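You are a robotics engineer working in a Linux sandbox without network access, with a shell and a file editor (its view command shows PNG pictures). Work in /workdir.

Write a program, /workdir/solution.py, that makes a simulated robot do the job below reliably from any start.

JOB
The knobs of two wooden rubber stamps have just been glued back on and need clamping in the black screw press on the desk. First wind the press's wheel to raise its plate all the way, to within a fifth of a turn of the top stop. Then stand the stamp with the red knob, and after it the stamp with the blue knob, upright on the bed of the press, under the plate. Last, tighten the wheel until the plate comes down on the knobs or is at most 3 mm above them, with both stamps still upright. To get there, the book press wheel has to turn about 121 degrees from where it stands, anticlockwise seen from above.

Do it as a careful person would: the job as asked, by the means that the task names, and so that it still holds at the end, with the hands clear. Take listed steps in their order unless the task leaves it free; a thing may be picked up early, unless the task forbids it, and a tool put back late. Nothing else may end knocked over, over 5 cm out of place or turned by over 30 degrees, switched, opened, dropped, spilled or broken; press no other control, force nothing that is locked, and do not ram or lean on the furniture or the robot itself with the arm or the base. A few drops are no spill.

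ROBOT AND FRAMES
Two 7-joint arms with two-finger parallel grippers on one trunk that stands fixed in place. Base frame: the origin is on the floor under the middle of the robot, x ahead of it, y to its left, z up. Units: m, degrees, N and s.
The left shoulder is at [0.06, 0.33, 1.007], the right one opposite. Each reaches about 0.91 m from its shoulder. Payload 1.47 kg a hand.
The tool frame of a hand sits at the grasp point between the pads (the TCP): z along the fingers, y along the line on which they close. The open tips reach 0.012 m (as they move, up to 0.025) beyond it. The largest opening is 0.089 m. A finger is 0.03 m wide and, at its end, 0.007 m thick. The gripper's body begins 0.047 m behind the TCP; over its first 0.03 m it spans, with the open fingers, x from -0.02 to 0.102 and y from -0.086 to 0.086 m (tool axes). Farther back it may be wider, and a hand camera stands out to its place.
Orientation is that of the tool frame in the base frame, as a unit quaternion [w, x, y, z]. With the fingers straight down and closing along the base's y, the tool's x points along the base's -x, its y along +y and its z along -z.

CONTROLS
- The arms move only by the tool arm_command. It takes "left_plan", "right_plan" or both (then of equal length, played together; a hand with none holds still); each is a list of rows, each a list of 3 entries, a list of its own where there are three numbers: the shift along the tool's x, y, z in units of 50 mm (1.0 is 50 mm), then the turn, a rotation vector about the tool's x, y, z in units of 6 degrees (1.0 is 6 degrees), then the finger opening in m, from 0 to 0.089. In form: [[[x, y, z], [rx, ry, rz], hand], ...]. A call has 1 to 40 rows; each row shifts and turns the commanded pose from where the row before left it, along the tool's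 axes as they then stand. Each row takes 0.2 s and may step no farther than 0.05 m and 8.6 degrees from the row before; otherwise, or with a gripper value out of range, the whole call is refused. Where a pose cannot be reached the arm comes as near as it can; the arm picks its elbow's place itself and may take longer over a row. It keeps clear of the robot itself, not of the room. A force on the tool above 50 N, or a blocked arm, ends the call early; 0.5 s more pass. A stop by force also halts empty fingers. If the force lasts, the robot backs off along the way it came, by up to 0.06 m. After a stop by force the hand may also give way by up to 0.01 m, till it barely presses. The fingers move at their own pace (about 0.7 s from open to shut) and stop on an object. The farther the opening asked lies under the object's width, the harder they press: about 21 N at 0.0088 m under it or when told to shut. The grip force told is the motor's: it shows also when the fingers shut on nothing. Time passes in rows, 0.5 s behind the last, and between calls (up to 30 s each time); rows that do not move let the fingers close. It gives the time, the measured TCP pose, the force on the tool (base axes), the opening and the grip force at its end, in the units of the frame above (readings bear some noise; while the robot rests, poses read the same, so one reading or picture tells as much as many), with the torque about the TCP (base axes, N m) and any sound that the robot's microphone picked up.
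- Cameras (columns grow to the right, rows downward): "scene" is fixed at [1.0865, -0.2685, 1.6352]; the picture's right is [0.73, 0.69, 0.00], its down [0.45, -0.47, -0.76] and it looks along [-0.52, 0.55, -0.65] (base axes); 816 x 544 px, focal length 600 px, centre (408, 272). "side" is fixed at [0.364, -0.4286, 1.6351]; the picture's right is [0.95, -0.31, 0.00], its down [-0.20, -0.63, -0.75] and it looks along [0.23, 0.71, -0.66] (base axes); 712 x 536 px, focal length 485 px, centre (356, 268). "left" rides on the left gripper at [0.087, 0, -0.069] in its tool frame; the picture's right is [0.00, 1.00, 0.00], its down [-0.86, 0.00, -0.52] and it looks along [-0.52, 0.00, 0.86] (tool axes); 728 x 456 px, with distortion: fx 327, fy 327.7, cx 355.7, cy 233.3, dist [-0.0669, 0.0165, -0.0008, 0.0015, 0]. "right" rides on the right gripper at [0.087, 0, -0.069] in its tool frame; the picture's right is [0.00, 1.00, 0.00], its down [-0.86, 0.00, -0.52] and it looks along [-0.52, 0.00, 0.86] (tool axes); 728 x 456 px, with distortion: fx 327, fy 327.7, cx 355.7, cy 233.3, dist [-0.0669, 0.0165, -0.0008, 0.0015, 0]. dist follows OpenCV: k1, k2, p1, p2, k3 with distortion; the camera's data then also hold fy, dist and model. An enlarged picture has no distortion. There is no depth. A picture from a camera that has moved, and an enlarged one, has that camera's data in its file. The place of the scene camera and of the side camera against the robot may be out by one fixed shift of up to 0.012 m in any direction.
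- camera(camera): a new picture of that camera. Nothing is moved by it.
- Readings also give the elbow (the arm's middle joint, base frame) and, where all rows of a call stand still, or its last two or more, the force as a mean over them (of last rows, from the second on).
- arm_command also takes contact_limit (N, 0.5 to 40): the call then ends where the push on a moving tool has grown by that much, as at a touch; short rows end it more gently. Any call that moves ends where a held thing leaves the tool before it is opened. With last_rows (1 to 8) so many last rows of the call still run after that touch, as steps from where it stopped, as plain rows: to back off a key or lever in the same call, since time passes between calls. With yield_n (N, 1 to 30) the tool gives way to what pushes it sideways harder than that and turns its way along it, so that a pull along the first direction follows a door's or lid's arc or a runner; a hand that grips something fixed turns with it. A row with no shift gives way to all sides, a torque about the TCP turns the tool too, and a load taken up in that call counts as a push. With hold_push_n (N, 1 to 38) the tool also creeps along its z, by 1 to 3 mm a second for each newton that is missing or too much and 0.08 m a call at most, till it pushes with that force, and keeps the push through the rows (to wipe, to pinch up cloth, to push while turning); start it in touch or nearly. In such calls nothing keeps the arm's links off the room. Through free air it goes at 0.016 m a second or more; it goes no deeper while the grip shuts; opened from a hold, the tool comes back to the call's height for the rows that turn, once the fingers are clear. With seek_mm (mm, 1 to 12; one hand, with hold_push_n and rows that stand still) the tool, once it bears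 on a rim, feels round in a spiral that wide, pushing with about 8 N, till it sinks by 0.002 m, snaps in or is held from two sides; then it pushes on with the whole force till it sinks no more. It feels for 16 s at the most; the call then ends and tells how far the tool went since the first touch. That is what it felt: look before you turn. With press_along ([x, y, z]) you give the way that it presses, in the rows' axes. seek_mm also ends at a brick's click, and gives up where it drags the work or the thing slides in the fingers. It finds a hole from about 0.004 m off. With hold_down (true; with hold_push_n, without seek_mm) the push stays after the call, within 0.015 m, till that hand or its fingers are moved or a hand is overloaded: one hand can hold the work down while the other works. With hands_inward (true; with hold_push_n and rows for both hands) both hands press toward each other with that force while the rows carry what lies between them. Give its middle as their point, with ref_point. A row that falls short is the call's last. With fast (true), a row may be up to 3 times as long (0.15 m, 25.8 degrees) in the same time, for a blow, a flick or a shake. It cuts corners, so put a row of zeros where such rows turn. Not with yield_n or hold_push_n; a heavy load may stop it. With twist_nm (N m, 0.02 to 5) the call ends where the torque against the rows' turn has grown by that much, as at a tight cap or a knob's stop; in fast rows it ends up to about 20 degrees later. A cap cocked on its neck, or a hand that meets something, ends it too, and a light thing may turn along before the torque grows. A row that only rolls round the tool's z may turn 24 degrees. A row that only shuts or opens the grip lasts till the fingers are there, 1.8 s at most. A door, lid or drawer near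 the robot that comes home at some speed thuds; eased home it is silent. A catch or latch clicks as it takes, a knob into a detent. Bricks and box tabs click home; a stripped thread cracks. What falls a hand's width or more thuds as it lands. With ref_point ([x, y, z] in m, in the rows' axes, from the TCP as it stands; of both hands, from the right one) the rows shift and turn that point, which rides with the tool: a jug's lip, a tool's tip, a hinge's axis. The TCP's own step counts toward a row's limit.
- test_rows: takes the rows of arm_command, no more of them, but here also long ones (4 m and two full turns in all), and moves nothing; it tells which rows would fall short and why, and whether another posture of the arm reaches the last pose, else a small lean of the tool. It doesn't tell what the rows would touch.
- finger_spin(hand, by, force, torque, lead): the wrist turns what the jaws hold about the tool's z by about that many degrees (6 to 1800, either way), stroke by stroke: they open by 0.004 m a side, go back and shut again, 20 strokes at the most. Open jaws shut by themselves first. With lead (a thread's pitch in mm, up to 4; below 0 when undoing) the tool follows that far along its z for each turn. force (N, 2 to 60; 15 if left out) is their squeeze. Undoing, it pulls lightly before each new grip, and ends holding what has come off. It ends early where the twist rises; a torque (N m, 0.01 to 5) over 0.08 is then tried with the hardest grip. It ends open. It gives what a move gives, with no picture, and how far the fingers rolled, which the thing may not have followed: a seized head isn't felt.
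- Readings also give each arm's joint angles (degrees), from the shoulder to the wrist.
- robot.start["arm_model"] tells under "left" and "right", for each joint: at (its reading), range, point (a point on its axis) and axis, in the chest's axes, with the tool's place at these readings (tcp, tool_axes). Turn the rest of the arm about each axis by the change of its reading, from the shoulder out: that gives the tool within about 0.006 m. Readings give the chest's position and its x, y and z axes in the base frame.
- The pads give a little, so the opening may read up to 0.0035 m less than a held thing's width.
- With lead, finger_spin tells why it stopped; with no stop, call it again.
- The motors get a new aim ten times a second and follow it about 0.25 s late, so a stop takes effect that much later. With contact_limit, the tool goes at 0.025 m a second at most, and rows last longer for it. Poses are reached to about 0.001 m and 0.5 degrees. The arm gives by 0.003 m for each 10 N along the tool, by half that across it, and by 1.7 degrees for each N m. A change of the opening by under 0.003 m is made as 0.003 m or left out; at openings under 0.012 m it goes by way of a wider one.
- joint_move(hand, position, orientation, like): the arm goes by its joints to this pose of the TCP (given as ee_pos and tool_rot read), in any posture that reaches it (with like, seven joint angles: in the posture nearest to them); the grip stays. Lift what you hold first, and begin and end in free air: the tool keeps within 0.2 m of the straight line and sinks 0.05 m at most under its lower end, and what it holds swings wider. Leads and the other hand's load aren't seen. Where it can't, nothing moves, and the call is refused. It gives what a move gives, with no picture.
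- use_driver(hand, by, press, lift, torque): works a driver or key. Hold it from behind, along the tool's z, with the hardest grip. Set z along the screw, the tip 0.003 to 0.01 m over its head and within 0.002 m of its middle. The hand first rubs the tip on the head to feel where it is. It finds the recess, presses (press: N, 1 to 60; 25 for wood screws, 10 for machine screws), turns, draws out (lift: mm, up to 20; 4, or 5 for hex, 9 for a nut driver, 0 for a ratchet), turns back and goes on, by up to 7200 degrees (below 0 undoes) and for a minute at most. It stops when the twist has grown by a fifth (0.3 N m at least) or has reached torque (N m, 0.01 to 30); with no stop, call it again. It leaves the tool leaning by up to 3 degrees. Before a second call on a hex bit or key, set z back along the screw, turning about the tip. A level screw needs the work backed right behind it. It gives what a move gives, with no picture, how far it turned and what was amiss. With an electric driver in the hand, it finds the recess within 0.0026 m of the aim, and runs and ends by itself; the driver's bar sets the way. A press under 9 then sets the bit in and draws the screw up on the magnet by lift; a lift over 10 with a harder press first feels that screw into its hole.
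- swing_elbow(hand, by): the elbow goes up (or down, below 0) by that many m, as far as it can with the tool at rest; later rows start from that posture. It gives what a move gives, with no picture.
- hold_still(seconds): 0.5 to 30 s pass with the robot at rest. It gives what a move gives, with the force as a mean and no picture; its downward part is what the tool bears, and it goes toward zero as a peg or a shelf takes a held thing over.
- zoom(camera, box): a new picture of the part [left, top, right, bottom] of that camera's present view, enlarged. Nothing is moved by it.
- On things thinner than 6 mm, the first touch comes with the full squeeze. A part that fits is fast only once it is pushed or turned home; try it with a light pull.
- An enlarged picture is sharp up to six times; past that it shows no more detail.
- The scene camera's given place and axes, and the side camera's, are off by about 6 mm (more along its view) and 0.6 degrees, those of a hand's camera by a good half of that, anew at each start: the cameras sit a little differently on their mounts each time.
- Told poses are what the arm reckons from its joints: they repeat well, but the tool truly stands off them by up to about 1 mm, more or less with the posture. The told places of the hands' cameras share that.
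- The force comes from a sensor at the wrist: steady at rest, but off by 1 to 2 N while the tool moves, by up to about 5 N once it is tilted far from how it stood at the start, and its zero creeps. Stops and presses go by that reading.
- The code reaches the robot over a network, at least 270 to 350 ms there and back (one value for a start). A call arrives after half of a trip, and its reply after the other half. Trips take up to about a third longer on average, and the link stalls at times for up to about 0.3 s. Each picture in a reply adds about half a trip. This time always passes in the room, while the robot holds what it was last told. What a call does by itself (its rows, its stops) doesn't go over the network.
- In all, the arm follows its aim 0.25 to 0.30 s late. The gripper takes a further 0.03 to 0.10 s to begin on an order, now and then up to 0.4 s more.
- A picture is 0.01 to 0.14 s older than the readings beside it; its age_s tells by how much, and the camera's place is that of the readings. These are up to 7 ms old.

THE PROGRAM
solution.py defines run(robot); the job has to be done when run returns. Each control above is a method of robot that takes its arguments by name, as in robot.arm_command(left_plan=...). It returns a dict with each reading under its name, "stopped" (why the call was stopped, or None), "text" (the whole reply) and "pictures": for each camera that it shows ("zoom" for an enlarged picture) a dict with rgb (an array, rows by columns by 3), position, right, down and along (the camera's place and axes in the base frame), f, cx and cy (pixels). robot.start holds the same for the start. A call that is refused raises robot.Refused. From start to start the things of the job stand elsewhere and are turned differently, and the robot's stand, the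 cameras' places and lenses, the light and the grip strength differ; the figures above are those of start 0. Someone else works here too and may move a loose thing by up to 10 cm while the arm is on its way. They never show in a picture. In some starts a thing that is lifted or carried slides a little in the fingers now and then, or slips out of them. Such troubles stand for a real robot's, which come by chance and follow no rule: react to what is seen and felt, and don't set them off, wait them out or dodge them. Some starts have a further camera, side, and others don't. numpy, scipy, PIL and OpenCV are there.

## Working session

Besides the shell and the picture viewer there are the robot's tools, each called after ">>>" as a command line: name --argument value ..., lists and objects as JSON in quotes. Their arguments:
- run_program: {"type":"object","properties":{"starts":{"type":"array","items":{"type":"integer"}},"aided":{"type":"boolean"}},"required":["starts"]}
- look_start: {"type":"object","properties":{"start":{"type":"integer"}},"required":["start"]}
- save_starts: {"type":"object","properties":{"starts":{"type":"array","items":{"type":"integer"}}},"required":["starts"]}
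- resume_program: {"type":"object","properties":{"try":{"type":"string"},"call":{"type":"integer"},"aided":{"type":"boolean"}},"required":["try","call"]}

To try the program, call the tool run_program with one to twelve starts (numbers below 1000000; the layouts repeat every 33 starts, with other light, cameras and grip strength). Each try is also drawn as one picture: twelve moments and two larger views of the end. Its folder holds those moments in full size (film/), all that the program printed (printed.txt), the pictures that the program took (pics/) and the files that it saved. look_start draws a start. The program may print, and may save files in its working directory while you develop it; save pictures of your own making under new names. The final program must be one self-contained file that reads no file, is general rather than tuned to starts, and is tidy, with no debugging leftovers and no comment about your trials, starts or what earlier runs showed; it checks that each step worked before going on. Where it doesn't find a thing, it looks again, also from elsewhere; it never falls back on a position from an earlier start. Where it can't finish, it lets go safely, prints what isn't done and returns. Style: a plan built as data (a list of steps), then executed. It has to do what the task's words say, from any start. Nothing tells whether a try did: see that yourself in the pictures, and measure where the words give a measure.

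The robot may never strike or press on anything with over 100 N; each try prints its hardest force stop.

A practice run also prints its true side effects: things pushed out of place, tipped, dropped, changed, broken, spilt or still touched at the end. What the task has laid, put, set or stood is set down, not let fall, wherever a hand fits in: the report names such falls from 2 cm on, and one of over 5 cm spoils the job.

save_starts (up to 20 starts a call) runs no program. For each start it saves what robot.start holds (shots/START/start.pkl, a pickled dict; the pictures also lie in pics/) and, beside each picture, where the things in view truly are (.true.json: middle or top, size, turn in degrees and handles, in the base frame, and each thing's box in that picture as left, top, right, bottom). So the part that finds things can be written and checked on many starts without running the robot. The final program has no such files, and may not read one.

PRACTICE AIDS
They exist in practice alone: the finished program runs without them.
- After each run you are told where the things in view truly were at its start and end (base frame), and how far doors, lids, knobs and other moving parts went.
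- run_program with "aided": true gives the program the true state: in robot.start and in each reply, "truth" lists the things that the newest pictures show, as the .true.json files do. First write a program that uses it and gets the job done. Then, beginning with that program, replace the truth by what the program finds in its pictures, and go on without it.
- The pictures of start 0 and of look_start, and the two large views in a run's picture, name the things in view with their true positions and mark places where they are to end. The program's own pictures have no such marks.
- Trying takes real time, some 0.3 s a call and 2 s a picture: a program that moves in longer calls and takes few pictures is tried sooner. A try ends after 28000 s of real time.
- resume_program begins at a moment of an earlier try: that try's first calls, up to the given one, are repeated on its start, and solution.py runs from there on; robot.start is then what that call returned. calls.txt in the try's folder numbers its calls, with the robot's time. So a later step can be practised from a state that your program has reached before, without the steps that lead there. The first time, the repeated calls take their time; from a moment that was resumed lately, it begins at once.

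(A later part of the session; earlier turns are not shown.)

>>> run_program --starts '[200,201,202,203,204,205,206,207,208,209,210,211]' --aided false

```text
start 200: the program ran to its end; ended at 376 s after 199 calls; force stops 0; side effects: none; picture: runs/026_start200/film.png
truly, at the start (base frame, m): book press wheel middle [0.786, 0.315, 1.046], turned to 140.5 degrees (shut 0.0, open 1425.0); sold stamp middle [0.603, 0.003, 0.8], turned -48.0 degrees; paid stamp middle [0.563, 0.129, 0.8], turned -83.0 degrees
truly, at the end (base frame, m): book press wheel middle [0.796, 0.307, 1.046], turned to 293.4 degrees (shut 0.0, open 1425.0); sold stamp middle [0.706, 0.399, 0.825], turned -20.0 degrees; paid stamp middle [0.716, 0.316, 0.825], turned -30.0 degrees
truly, parts that move: book press wheel turns from 0 (shut) to 1425 (open) degrees: 140.5 at the start, 0 to 293.8 on the way, 293.4 at the end; book press platen slides from 0 (shut) to 99 (open) mm: 9.8 at the start, 0 to 20.4 on the way, 20.4 at the end; top low filing cabinet drawer slides from 0 (shut) to 465 (open) mm: 0 at the start, 0 to 0 on the way, 0 at the end; typewriter q key slides from 0 (shut) to 5 (open) mm: -0 at the start, -0 to -0 on the way, -0 at the end; typewriter a key slides from 0 (shut) to 5 (open) mm: -0 at the start, -0 to -0 on the way, -0 at the end; typewriter w key slides from 0 (shut) to 5 (open) mm: -0 at the start, -0 to -0 on the way, -0 at the end; typewriter z key slides from 0 (shut) to 5 (open) mm: -0 at the start, -0 to -0 on the way, -0 at the end; typewriter s key slides from 0 (shut) to 5 (open) mm: -0 at the start, -0 to -0 on the way, -0 at the end
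Done: both stamps stand under the plate, which is down on their knobs.

start 201: the program ran to its end; ended at 363 s after 201 calls; force stops 0; side effects: none; picture: runs/026_start201/film.png
truly, at the start (base frame, m): book press wheel middle [0.786, 0.315, 1.046], turned to 140.5 degrees (shut 0.0, open 1425.0); sold stamp middle [0.638, -0.076, 0.8], turned -178.0 degrees; paid stamp middle [0.53, 0.087, 0.8], turned -107.0 degrees
truly, at the end (base frame, m): book press wheel middle [0.796, 0.308, 1.046], turned to 293.4 degrees (shut 0.0, open 1425.0); sold stamp middle [0.709, 0.368, 0.825], turned -136.0 degrees; book press bed top [0.79, 0.31, 0.786], turned -90.0 degrees; paid stamp middle [0.711, 0.257, 0.825], turned -125.0 degrees
truly, parts that move: book press wheel turns from 0 (shut) to 1425 (open) degrees: 140.5 at the start, 0 to 293.7 on the way, 293.4 at the end; book press platen slides from 0 (shut) to 99 (open) mm: 9.8 at the start, 0 to 20.4 on the way, 20.4 at the end; top low filing cabinet drawer slides from 0 (shut) to 465 (open) mm: 0 at the start, 0 to 0 on the way, 0 at the end; typewriter q key slides from 0 (shut) to 5 (open) mm: -0 at the start, -0 to -0 on the way, -0 at the end; typewriter w key slides from 0 (shut) to 5 (open) mm: -0 at the start, -0 to -0 on the way, -0 at the end; typewriter a key slides from 0 (shut) to 5 (open) mm: -0 at the start, -0 to -0 on the way, -0 at the end; typewriter s key slides from 0 (shut) to 5 (open) mm: -0 at the start, -0 to -0 on the way, -0 at the end; typewriter e key slides from 0 (shut) to 5 (open) mm: -0 at the start, -0 to -0 on the way, -0 at the end
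Done: both stamps stand under the plate, which is down on their knobs.

start 202: the program ran to its end; ended at 351 s after 197 calls; force stops 0; side effects: none; picture: runs/026_start202/film.png
truly, at the start (base frame, m): book press wheel middle [0.786, 0.315, 1.046], turned to 140.5 degrees (shut 0.0, open 1425.0); sold stamp middle [0.639, -0.031, 0.8], turned -84.0 degrees; paid stamp middle [0.575, 0.039, 0.8], turned 122.0 degrees
truly, at the end (base frame, m): book press wheel middle [0.796, 0.307, 1.046], turned to 293.5 degrees (shut 0.0, open 1425.0); sold stamp middle [0.717, 0.235, 0.825], turned -107.0 degrees; book press bed top [0.79, 0.31, 0.786], turned -90.0 degrees; paid stamp middle [0.706, 0.33, 0.825], turned 155.0 degrees
truly, parts that move: book press wheel turns from 0 (shut) to 1425 (open) degrees: 140.5 at the start, 0 to 293.5 on the way, 293.5 at the end; book press platen slides from 0 (shut) to 99 (open) mm: 9.8 at the start, 0 to 20.4 on the way, 20.4 at the end; top low filing cabinet drawer slides from 0 (shut) to 465 (open) mm: 0 at the start, 0 to 0 on the way, 0 at the end; typewriter q key slides from 0 (shut) to 5 (open) mm: -0 at the start, -0 to -0 on the way, -0 at the end; typewriter a key slides from 0 (shut) to 5 (open) mm: -0 at the start, -0 to -0 on the way, -0 at the end; typewriter z key slides from 0 (shut) to 5 (open) mm: -0 at the start, -0 to -0 on the way, -0 at the end; typewriter w key slides from 0 (shut) to 5 (open) mm: -0 at the start, -0 to -0 on the way, -0 at the end; typewriter s key slides from 0 (shut) to 5 (open) mm: -0 at the start, -0 to -0 on the way, -0 at the end
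Done: both stamps stand under the plate, which is down on their knobs.

start 203: the program ran to its end; ended at 451 s after 253 calls; force stops 0; side effects: none; picture: runs/026_start203/film.png
truly, at the start (base frame, m): book press wheel middle [0.786, 0.265, 1.046], turned to 140.5 degrees (shut 0.0, open 1425.0); sold stamp middle [0.592, -0.092, 0.8], turned 154.0 degrees; paid stamp middle [0.632, 0.177, 0.8], turned -120.0 degrees
truly, at the end (base frame, m): book press wheel middle [0.796, 0.258, 1.046], turned to 293.4 degrees (shut 0.0, open 1425.0); sold stamp middle [0.707, 0.259, 0.825], turned 156.0 degrees; book press bed top [0.79, 0.26, 0.786], turned -90.0 degrees; paid stamp middle [0.71, 0.348, 0.825], turned -100.0 degrees
truly, parts that move: book press wheel turns from 0 (shut) to 1425 (open) degrees: 140.5 at the start, 0.1 to 293.6 on the way, 293.4 at the end; book press platen slides from 0 (shut) to 99 (open) mm: 9.8 at the start, 0 to 20.4 on the way, 20.4 at the end; top low filing cabinet drawer slides from 0 (shut) to 465 (open) mm: 0 at the start, 0 to 0 on the way, 0 at the end; typewriter q key slides from 0 (shut) to 5 (open) mm: -0 at the start, -0 to -0 on the way, -0 at the end; typewriter a key slides from 0 (shut) to 5 (open) mm: -0 at the start, -0 to -0 on the way, -0 at the end; typewriter z key slides from 0 (shut) to 5 (open) mm: -0 at the start, -0 to -0 on the way, -0 at the end; typewriter w key slides from 0 (shut) to 5 (open) mm: -0 at the start, -0 to -0 on the way, -0 at the end; typewriter s key slides from 0 (shut) to 5 (open) mm: -0 at the start, -0 to -0 on the way, -0 at the end
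Done: both stamps stand under the plate, which is down on their knobs.

start 204: the program ran to its end; ended at 412 s after 217 calls; force stops 0; side effects: none; picture: runs/026_start204/film.png
truly, at the start (base frame, m): book press wheel middle [0.786, 0.365, 1.046], turned to 140.5 degrees (shut 0.0, open 1425.0); sold stamp middle [0.638, -0.089, 0.8], turned -168.0 degrees; paid stamp middle [0.594, -0.019, 0.8], turned -132.0 degrees
truly, at the end (base frame, m): book press wheel middle [0.796, 0.357, 1.046], turned to 293.4 degrees (shut 0.0, open 1425.0); sold stamp middle [0.714, 0.424, 0.825], turned -128.0 degrees; book press bed top [0.79, 0.36, 0.786], turned -90.0 degrees; paid stamp middle [0.723, 0.345, 0.825], turned -62.0 degrees
truly, parts that move: book press wheel turns from 0 (shut) to 1425 (open) degrees: 140.5 at the start, 0 to 293.4 on the way, 293.4 at the end; book press platen slides from 0 (shut) to 99 (open) mm: 9.8 at the start, 0 to 20.4 on the way, 20.4 at the end; top low filing cabinet drawer slides from 0 (shut) to 465 (open) mm: 0 at the start, 0 to 0 on the way, 0 at the end; typewriter q key slides from 0 (shut) to 5 (open) mm: -0 at the start, -0 to -0 on the way, -0 at the end; typewriter a key slides from 0 (shut) to 5 (open) mm: -0 at the start, -0 to -0 on the way, -0 at the end; typewriter w key slides from 0 (shut) to 5 (open) mm: -0 at the start, -0 to -0 on the way, -0 at the end; typewriter s key slides from 0 (shut) to 5 (open) mm: -0 at the start, -0 to -0 on the way, -0 at the end; typewriter e key slides from 0 (shut) to 5 (open) mm: -0 at the start, -0 to -0 on the way, -0 at the end
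Done: both stamps stand under the plate, which is down on their knobs.

start 205: the program ran to its end; ended at 358 s after 193 calls; force stops 0; side effects: none; picture: runs/026_start205/film.png
truly, at the start (base frame, m): book press wheel middle [0.786, 0.365, 1.046], turned to 140.5 degrees (shut 0.0, open 1425.0); sold stamp middle [0.573, 0.06, 0.8], turned -41.0 degrees; paid stamp middle [0.559, 0.213, 0.8], turned 39.0 degrees
truly, at the end (base frame, m): book press wheel middle [0.796, 0.358, 1.046], turned to 293.3 degrees (shut 0.0, open 1425.0); sold stamp middle [0.712, 0.433, 0.825], turned -17.0 degrees; book press bed top [0.79, 0.36, 0.786], turned -90.0 degrees; paid stamp middle [0.711, 0.317, 0.825], turned 61.0 degrees
truly, parts that move: book press wheel turns from 0 (shut) to 1425 (open) degrees: 140.5 at the start, 0 to 293.8 on the way, 293.3 at the end; book press platen slides from 0 (shut) to 99 (open) mm: 9.8 at the start, 0 to 20.4 on the way, 20.4 at the end; top low filing cabinet drawer slides from 0 (shut) to 465 (open) mm: 0 at the start, 0 to 0 on the way, 0 at the end; typewriter q key slides from 0 (shut) to 5 (open) mm: -0 at the start, -0 to -0 on the way, -0 at the end; typewriter a key slides from 0 (shut) to 5 (open) mm: -0 at the start, -0 to -0 on the way, -0 at the end; typewriter w key slides from 0 (shut) to 5 (open) mm: -0 at the start, -0 to -0 on the way, -0 at the end; typewriter z key slides from 0 (shut) to 5 (open) mm: -0 at the start, -0 to -0 on the way, -0 at the end; typewriter s key slides from 0 (shut) to 5 (open) mm: -0 at the start, -0 to -0 on the way, -0 at the end
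Done: both stamps stand under the plate, which is down on their knobs.

start 206: the program ran to its end; ended at 384 s after 226 calls; force stops 0; side effects: none; picture: runs/026_start206/film.png
truly, at the start (base frame, m): book press wheel middle [0.786, 0.365, 1.046], turned to 140.5 degrees (shut 0.0, open 1425.0); sold stamp middle [0.542, -0.044, 0.8], turned 32.0 degrees; paid stamp middle [0.619, 0.0, 0.8], turned 122.0 degrees
truly, at the end (base frame, m): book press wheel middle [0.796, 0.357, 1.046], turned to 293.5 degrees (shut 0.0, open 1425.0); sold stamp middle [0.713, 0.414, 0.825], turned 76.0 degrees; book press bed top [0.79, 0.36, 0.786], turned -90.0 degrees; paid stamp middle [0.708, 0.321, 0.825], turned 162.0 degrees
truly, parts that move: book press wheel turns from 0 (shut) to 1425 (open) degrees: 140.5 at the start, -0 to 293.5 on the way, 293.5 at the end; book press platen slides from 0 (shut) to 99 (open) mm: 9.8 at the start, 0 to 20.4 on the way, 20.4 at the end; top low filing cabinet drawer slides from 0 (shut) to 465 (open) mm: 0 at the start, 0 to 0 on the way, 0 at the end; typewriter q key slides from 0 (shut) to 5 (open) mm: -0 at the start, -0 to -0 on the way, -0 at the end; typewriter a key slides from 0 (shut) to 5 (open) mm: -0 at the start, -0 to -0 on the way, -0 at the end; typewriter z key slides from 0 (shut) to 5 (open) mm: -0 at the start, -0 to -0 on the way, -0 at the end; typewriter w key slides from 0 (shut) to 5 (open) mm: -0 at the start, -0 to -0 on the way, -0 at the end; typewriter s key slides from 0 (shut) to 5 (open) mm: -0 at the start, -0 to -0 on the way, -0 at the end
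Done: both stamps stand under the plate, which is down on their knobs.

start 207: the program ran to its end; ended at 430 s after 243 calls; force stops 0; side effects: none; picture: runs/026_start207/film.png
truly, at the start (base frame, m): book press wheel middle [0.786, 0.365, 1.046], turned to 140.5 degrees (shut 0.0, open 1425.0); sold stamp middle [0.64, 0.009, 0.8], turned -99.0 degrees; paid stamp middle [0.555, 0.071, 0.8], turned -60.0 degrees
truly, at the end (base frame, m): book press wheel middle [0.796, 0.357, 1.046], turned to 293.5 degrees (shut 0.0, open 1425.0); sold stamp middle [0.708, 0.41, 0.825], turned -129.0 degrees; book press bed top [0.79, 0.36, 0.786], turned -90.0 degrees; paid stamp middle [0.715, 0.315, 0.825], turned -14.0 degrees
truly, parts that move: book press wheel turns from 0 (shut) to 1425 (open) degrees: 140.5 at the start, 0.1 to 293.5 on the way, 293.5 at the end; book press platen slides from 0 (shut) to 99 (open) mm: 9.8 at the start, 0 to 20.4 on the way, 20.4 at the end; top low filing cabinet drawer slides from 0 (shut) to 465 (open) mm: 0 at the start, 0 to 0 on the way, 0 at the end; typewriter q key slides from 0 (shut) to 5 (open) mm: -0 at the start, -0 to -0 on the way, -0 at the end; typewriter a key slides from 0 (shut) to 5 (open) mm: -0 at the start, -0 to -0 on the way, -0 at the end; typewriter w key slides from 0 (shut) to 5 (open) mm: -0 at the start, -0 to -0 on the way, -0 at the end; typewriter z key slides from 0 (shut) to 5 (open) mm: -0 at the start, -0 to -0 on the way, -0 at the end; typewriter s key slides from 0 (shut) to 5 (open) mm: -0 at the start, -0 to -0 on the way, -0 at the end
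Done: both stamps stand under the plate, which is down on their knobs.

start 208: the program ran to its end; ended at 369 s after 209 calls; force stops 0; side effects: none; picture: runs/026_start208/film.png
truly, at the start (base frame, m): book press wheel middle [0.786, 0.315, 1.046], turned to 140.5 degrees (shut 0.0, open 1425.0); sold stamp middle [0.631, -0.093, 0.8], turned 79.0 degrees; paid stamp middle [0.602, 0.03, 0.8], turned -33.0 degrees
truly, at the end (base frame, m): book press wheel middle [0.796, 0.308, 1.046], turned to 293.4 degrees (shut 0.0, open 1425.0); sold stamp middle [0.705, 0.277, 0.825], turned 72.0 degrees; book press bed top [0.79, 0.31, 0.786], turned -90.0 degrees; paid stamp middle [0.707, 0.389, 0.825], turned 23.0 degrees
truly, parts that move: book press wheel turns from 0 (shut) to 1425 (open) degrees: 140.5 at the start, 0 to 293.6 on the way, 293.4 at the end; book press platen slides from 0 (shut) to 99 (open) mm: 9.8 at the start, 0 to 20.4 on the way, 20.4 at the end; top low filing cabinet drawer slides from 0 (shut) to 465 (open) mm: 0 at the start, 0 to 0 on the way, 0 at the end; typewriter q key slides from 0 (shut) to 5 (open) mm: -0 at the start, -0 to -0 on the way, -0 at the end; typewriter a key slides from 0 (shut) to 5 (open) mm: -0 at the start, -0 to -0 on the way, -0 at the end; typewriter w key slides from 0 (shut) to 5 (open) mm: -0 at the start, -0 to -0 on the way, -0 at the end; typewriter z key slides from 0 (shut) to 5 (open) mm: -0 at the start, -0 to -0 on the way, -0 at the end; typewriter s key slides from 0 (shut) to 5 (open) mm: -0 at the start, -0 to -0 on the way, -0 at the end
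Done: both stamps stand under the plate, which is down on their knobs.

start 209: the program ran to its end; ended at 409 s after 223 calls; force stops 0; side effects: none; picture: runs/026_start209/film.png
truly, at the start (base frame, m): book press wheel middle [0.786, 0.365, 1.046], turned to 140.5 degrees (shut 0.0, open 1425.0); sold stamp middle [0.59, -0.04, 0.8], turned -81.0 degrees; paid stamp middle [0.638, 0.034, 0.8], turned -152.0 degrees
truly, at the end (base frame, m): book press wheel middle [0.796, 0.357, 1.046], turned to 293.4 degrees (shut 0.0, open 1425.0); sold stamp middle [0.708, 0.306, 0.825], turned -61.0 degrees; book press bed top [0.79, 0.36, 0.786], turned -90.0 degrees; paid stamp middle [0.721, 0.443, 0.825], turned -86.0 degrees
truly, parts that move: book press wheel turns from 0 (shut) to 1425 (open) degrees: 140.5 at the start, -0 to 293.7 on the way, 293.4 at the end; book press platen slides from 0 (shut) to 99 (open) mm: 9.8 at the start, 0 to 20.4 on the way, 20.4 at the end; top low filing cabinet drawer slides from 0 (shut) to 465 (open) mm: 0 at the start, 0 to 0 on the way, 0 at the end; typewriter q key slides from 0 (shut) to 5 (open) mm: -0 at the start, -0 to -0 on the way, -0 at the end; typewriter a key slides from 0 (shut) to 5 (open) mm: -0 at the start, -0 to -0 on the way, -0 at the end; typewriter z key slides from 0 (shut) to 5 (open) mm: -0 at the start, -0 to -0 on the way, -0 at the end; typewriter w key slides from 0 (shut) to 5 (open) mm: -0 at the start, -0 to -0 on the way, -0 at the end; typewriter s key slides from 0 (shut) to 5 (open) mm: -0 at the start, -0 to -0 on the way, -0 at the end
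Done: both stamps stand under the plate, which is down on their knobs.

start 210: the program ran to its end; ended at 380 s after 207 calls; force stops 0; side effects: none; picture: runs/026_start210/film.png
truly, at the start (base frame, m): book press wheel middle [0.786, 0.265, 1.046], turned to 140.5 degrees (shut 0.0, open 1425.0); sold stamp middle [0.539, -0.053, 0.8], turned 109.0 degrees; paid stamp middle [0.615, 0.096, 0.8], turned -27.0 degrees
truly, at the end (base frame, m): book press wheel middle [0.796, 0.257, 1.046], turned to 293.4 degrees (shut 0.0, open 1425.0); sold stamp middle [0.709, 0.31, 0.825], turned 172.0 degrees; book press bed top [0.79, 0.26, 0.786], turned -90.0 degrees; paid stamp middle [0.719, 0.183, 0.825], turned -35.0 degrees
truly, parts that move: book press wheel turns from 0 (shut) to 1425 (open) degrees: 140.5 at the start, 0 to 293.9 on the way, 293.4 at the end; book press platen slides from 0 (shut) to 99 (open) mm: 9.8 at the start, 0 to 20.4 on the way, 20.4 at the end; top low filing cabinet drawer slides from 0 (shut) to 465 (open) mm: 0 at the start, 0 to 0 on the way, 0 at the end; typewriter z key slides from 0 (shut) to 5 (open) mm: -0 at the start, -0 to -0 on the way, -0 at the end; typewriter a key slides from 0 (shut) to 5 (open) mm: -0 at the start, -0 to -0 on the way, -0 at the end; typewriter q key slides from 0 (shut) to 5 (open) mm: -0 at the start, -0 to -0 on the way, -0 at the end; typewriter x key slides from 0 (shut) to 5 (open) mm: -0 at the start, -0 to -0 on the way, -0 at the end; typewriter s key slides from 0 (shut) to 5 (open) mm: -0 at the start, -0 to -0 on the way, -0 at the end
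Done: both stamps stand under the plate, which is down on their knobs.

start 211: the program ran to its end; ended at 456 s after 254 calls; force stops 0; side effects: none; picture: runs/026_start211/film.png
truly, at the start (base frame, m): book press wheel middle [0.786, 0.265, 1.046], turned to 140.5 degrees (shut 0.0, open 1425.0); sold stamp middle [0.604, 0.002, 0.8], turned -175.0 degrees; paid stamp middle [0.623, 0.089, 0.8], turned -74.0 degrees
truly, at the end (base frame, m): book press wheel middle [0.796, 0.258, 1.046], turned to 292.9 degrees (shut 0.0, open 1425.0); sold stamp middle [0.72, 0.32, 0.825], turned -114.0 degrees; paid stamp middle [0.717, 0.233, 0.825], turned -58.0 degrees
truly, parts that move: book press wheel turns from 0 (shut) to 1425 (open) degrees: 140.5 at the start, 0 to 292.9 on the way, 292.9 at the end; book press platen slides from 0 (shut) to 99 (open) mm: 9.8 at the start, 0 to 20.3 on the way, 20.3 at the end; top low filing cabinet drawer slides from 0 (shut) to 465 (open) mm: 0 at the start, 0 to 0 on the way, 0 at the end; typewriter q key slides from 0 (shut) to 5 (open) mm: -0 at the start, -0 to -0 on the way, -0 at the end; typewriter a key slides from 0 (shut) to 5 (open) mm: -0 at the start, -0 to -0 on the way, -0 at the end; typewriter w key slides from 0 (shut) to 5 (open) mm: -0 at the start, -0 to -0 on the way, -0 at the end; typewriter z key slides from 0 (shut) to 5 (open) mm: -0 at the start, -0 to -0 on the way, -0 at the end; typewriter s key slides from 0 (shut) to 5 (open) mm: -0 at the start, -0 to -0 on the way, -0 at the end
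Done: both stamps stand under the plate, which is down on their knobs.
```

View /workdir/runs/026_start211/film.png

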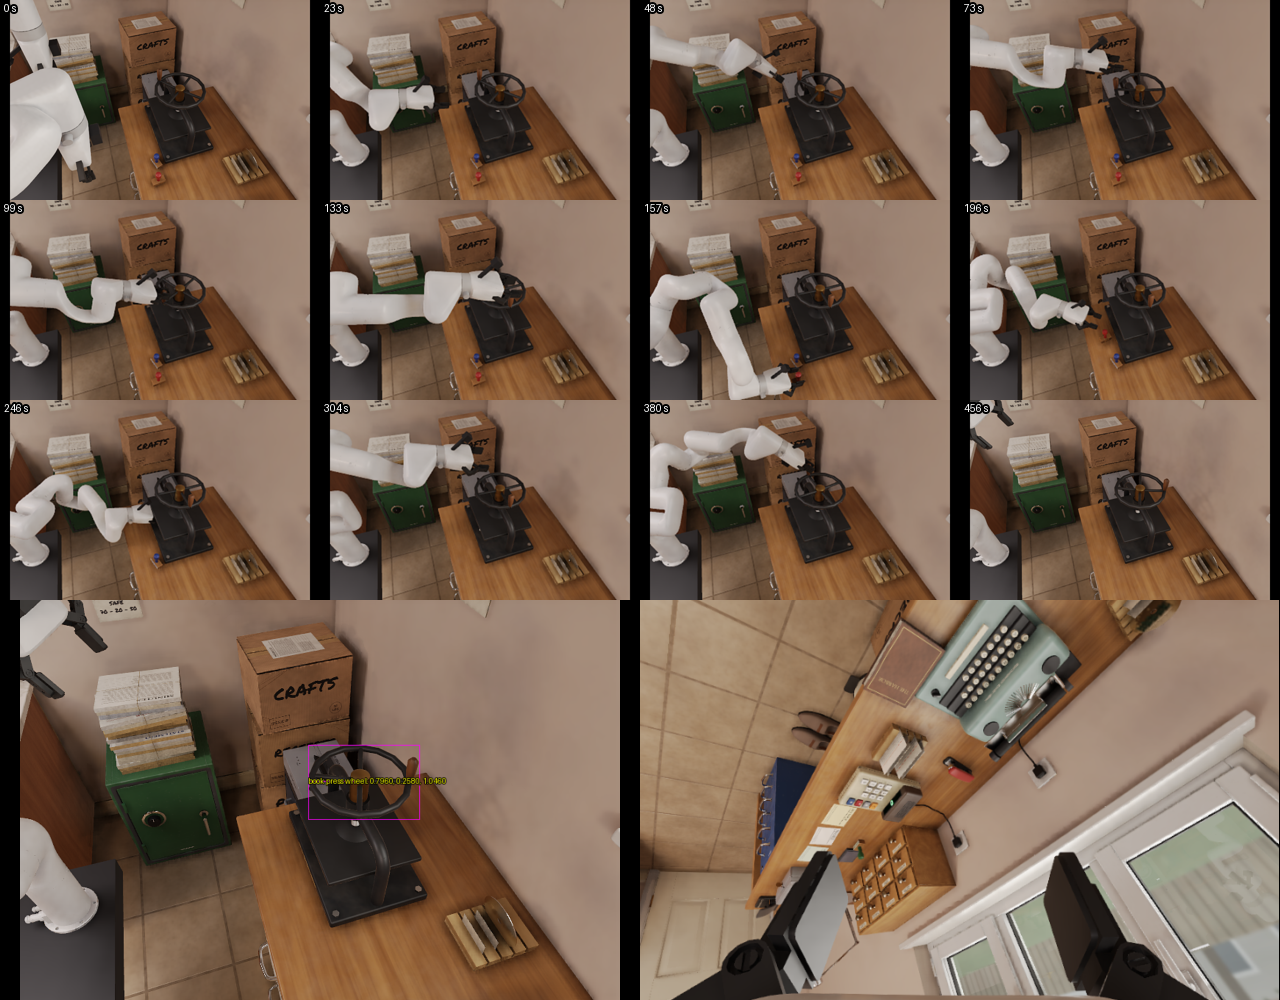

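```bash
cd /workdir; ls runs/026_start211 runs/026_start211/film; cat runs/026_start211/printed.txt; head -30 runs/026_start211/calls.txt | cut -c1-200; cat runs/026_start2*/printed.txt | sort | uniq -c
```

```text
runs/026_start211:
calls.txt
film
film.png
pics
printed.txt
solution.py

runs/026_start211/film:
00_0s.png
01_23s.png
02_48s.png
03_73s.png
04_99s.png
05_133s.png
06_157s.png
07_196s.png
08_246s.png
09_304s.png
10_380s.png
11_456s.png
Done: both stamps stand under the plate, which is down on their knobs.
1 5.2 s joint_move
2 6.6 s joint_move
3 8.1 s joint_move
4 9.6 s joint_move
5 11.1 s joint_move
6 12.4 s joint_move
7 13.9 s joint_move
8 15.3 s joint_move
9 16.7 s joint_move
10 18.2 s joint_move
11 19.6 s joint_move
12 21.0 s joint_move
13 22.6 s joint_move
14 22.9 s camera
15 24.6 s joint_move
16 26.0 s joint_move
17 27.4 s joint_move
18 28.9 s joint_move
19 30.3 s joint_move
20 31.7 s joint_move
21 32.0 s camera
22 34.4 s joint_move
23 35.8 s joint_move
24 36.2 s camera
25 41.0 s arm_command
26 43.7 s arm_command
27 45.5 s arm_command
28 47.7 s joint_move
29 49.1 s joint_move
30 50.8 s joint_move
     12 Done: both stamps stand under the plate, which is down on their knobs.
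```

```bash
cd /workdir && cat > lastpics.py <<'EOF'
import sys,glob,cv2,numpy as np
runs=sorted(glob.glob(sys.argv[1]))
ims=[]
for r in runs:
    p=sorted(x for x in glob.glob(r+'/pics/*.png') if 'left' in x[-10:] or 'right' in x[-10:])[-1]
    im=cv2.imread(p)[20:360,130:600]; im=np.ascontiguousarray(im)
    cv2.putText(im,r.split('_')[-1],(5,20),0,0.7,(255,255,255),2); ims.append(im)
while len(ims)%3: ims.append(ims[0]*0)
cv2.imwrite('view/a.png',np.vstack([np.hstack(ims[i:i+3]) for i in range(0,len(ims),3)]))
EOF
python3 lastpics.py 'runs/026_*'
```

```text
(no output)
```

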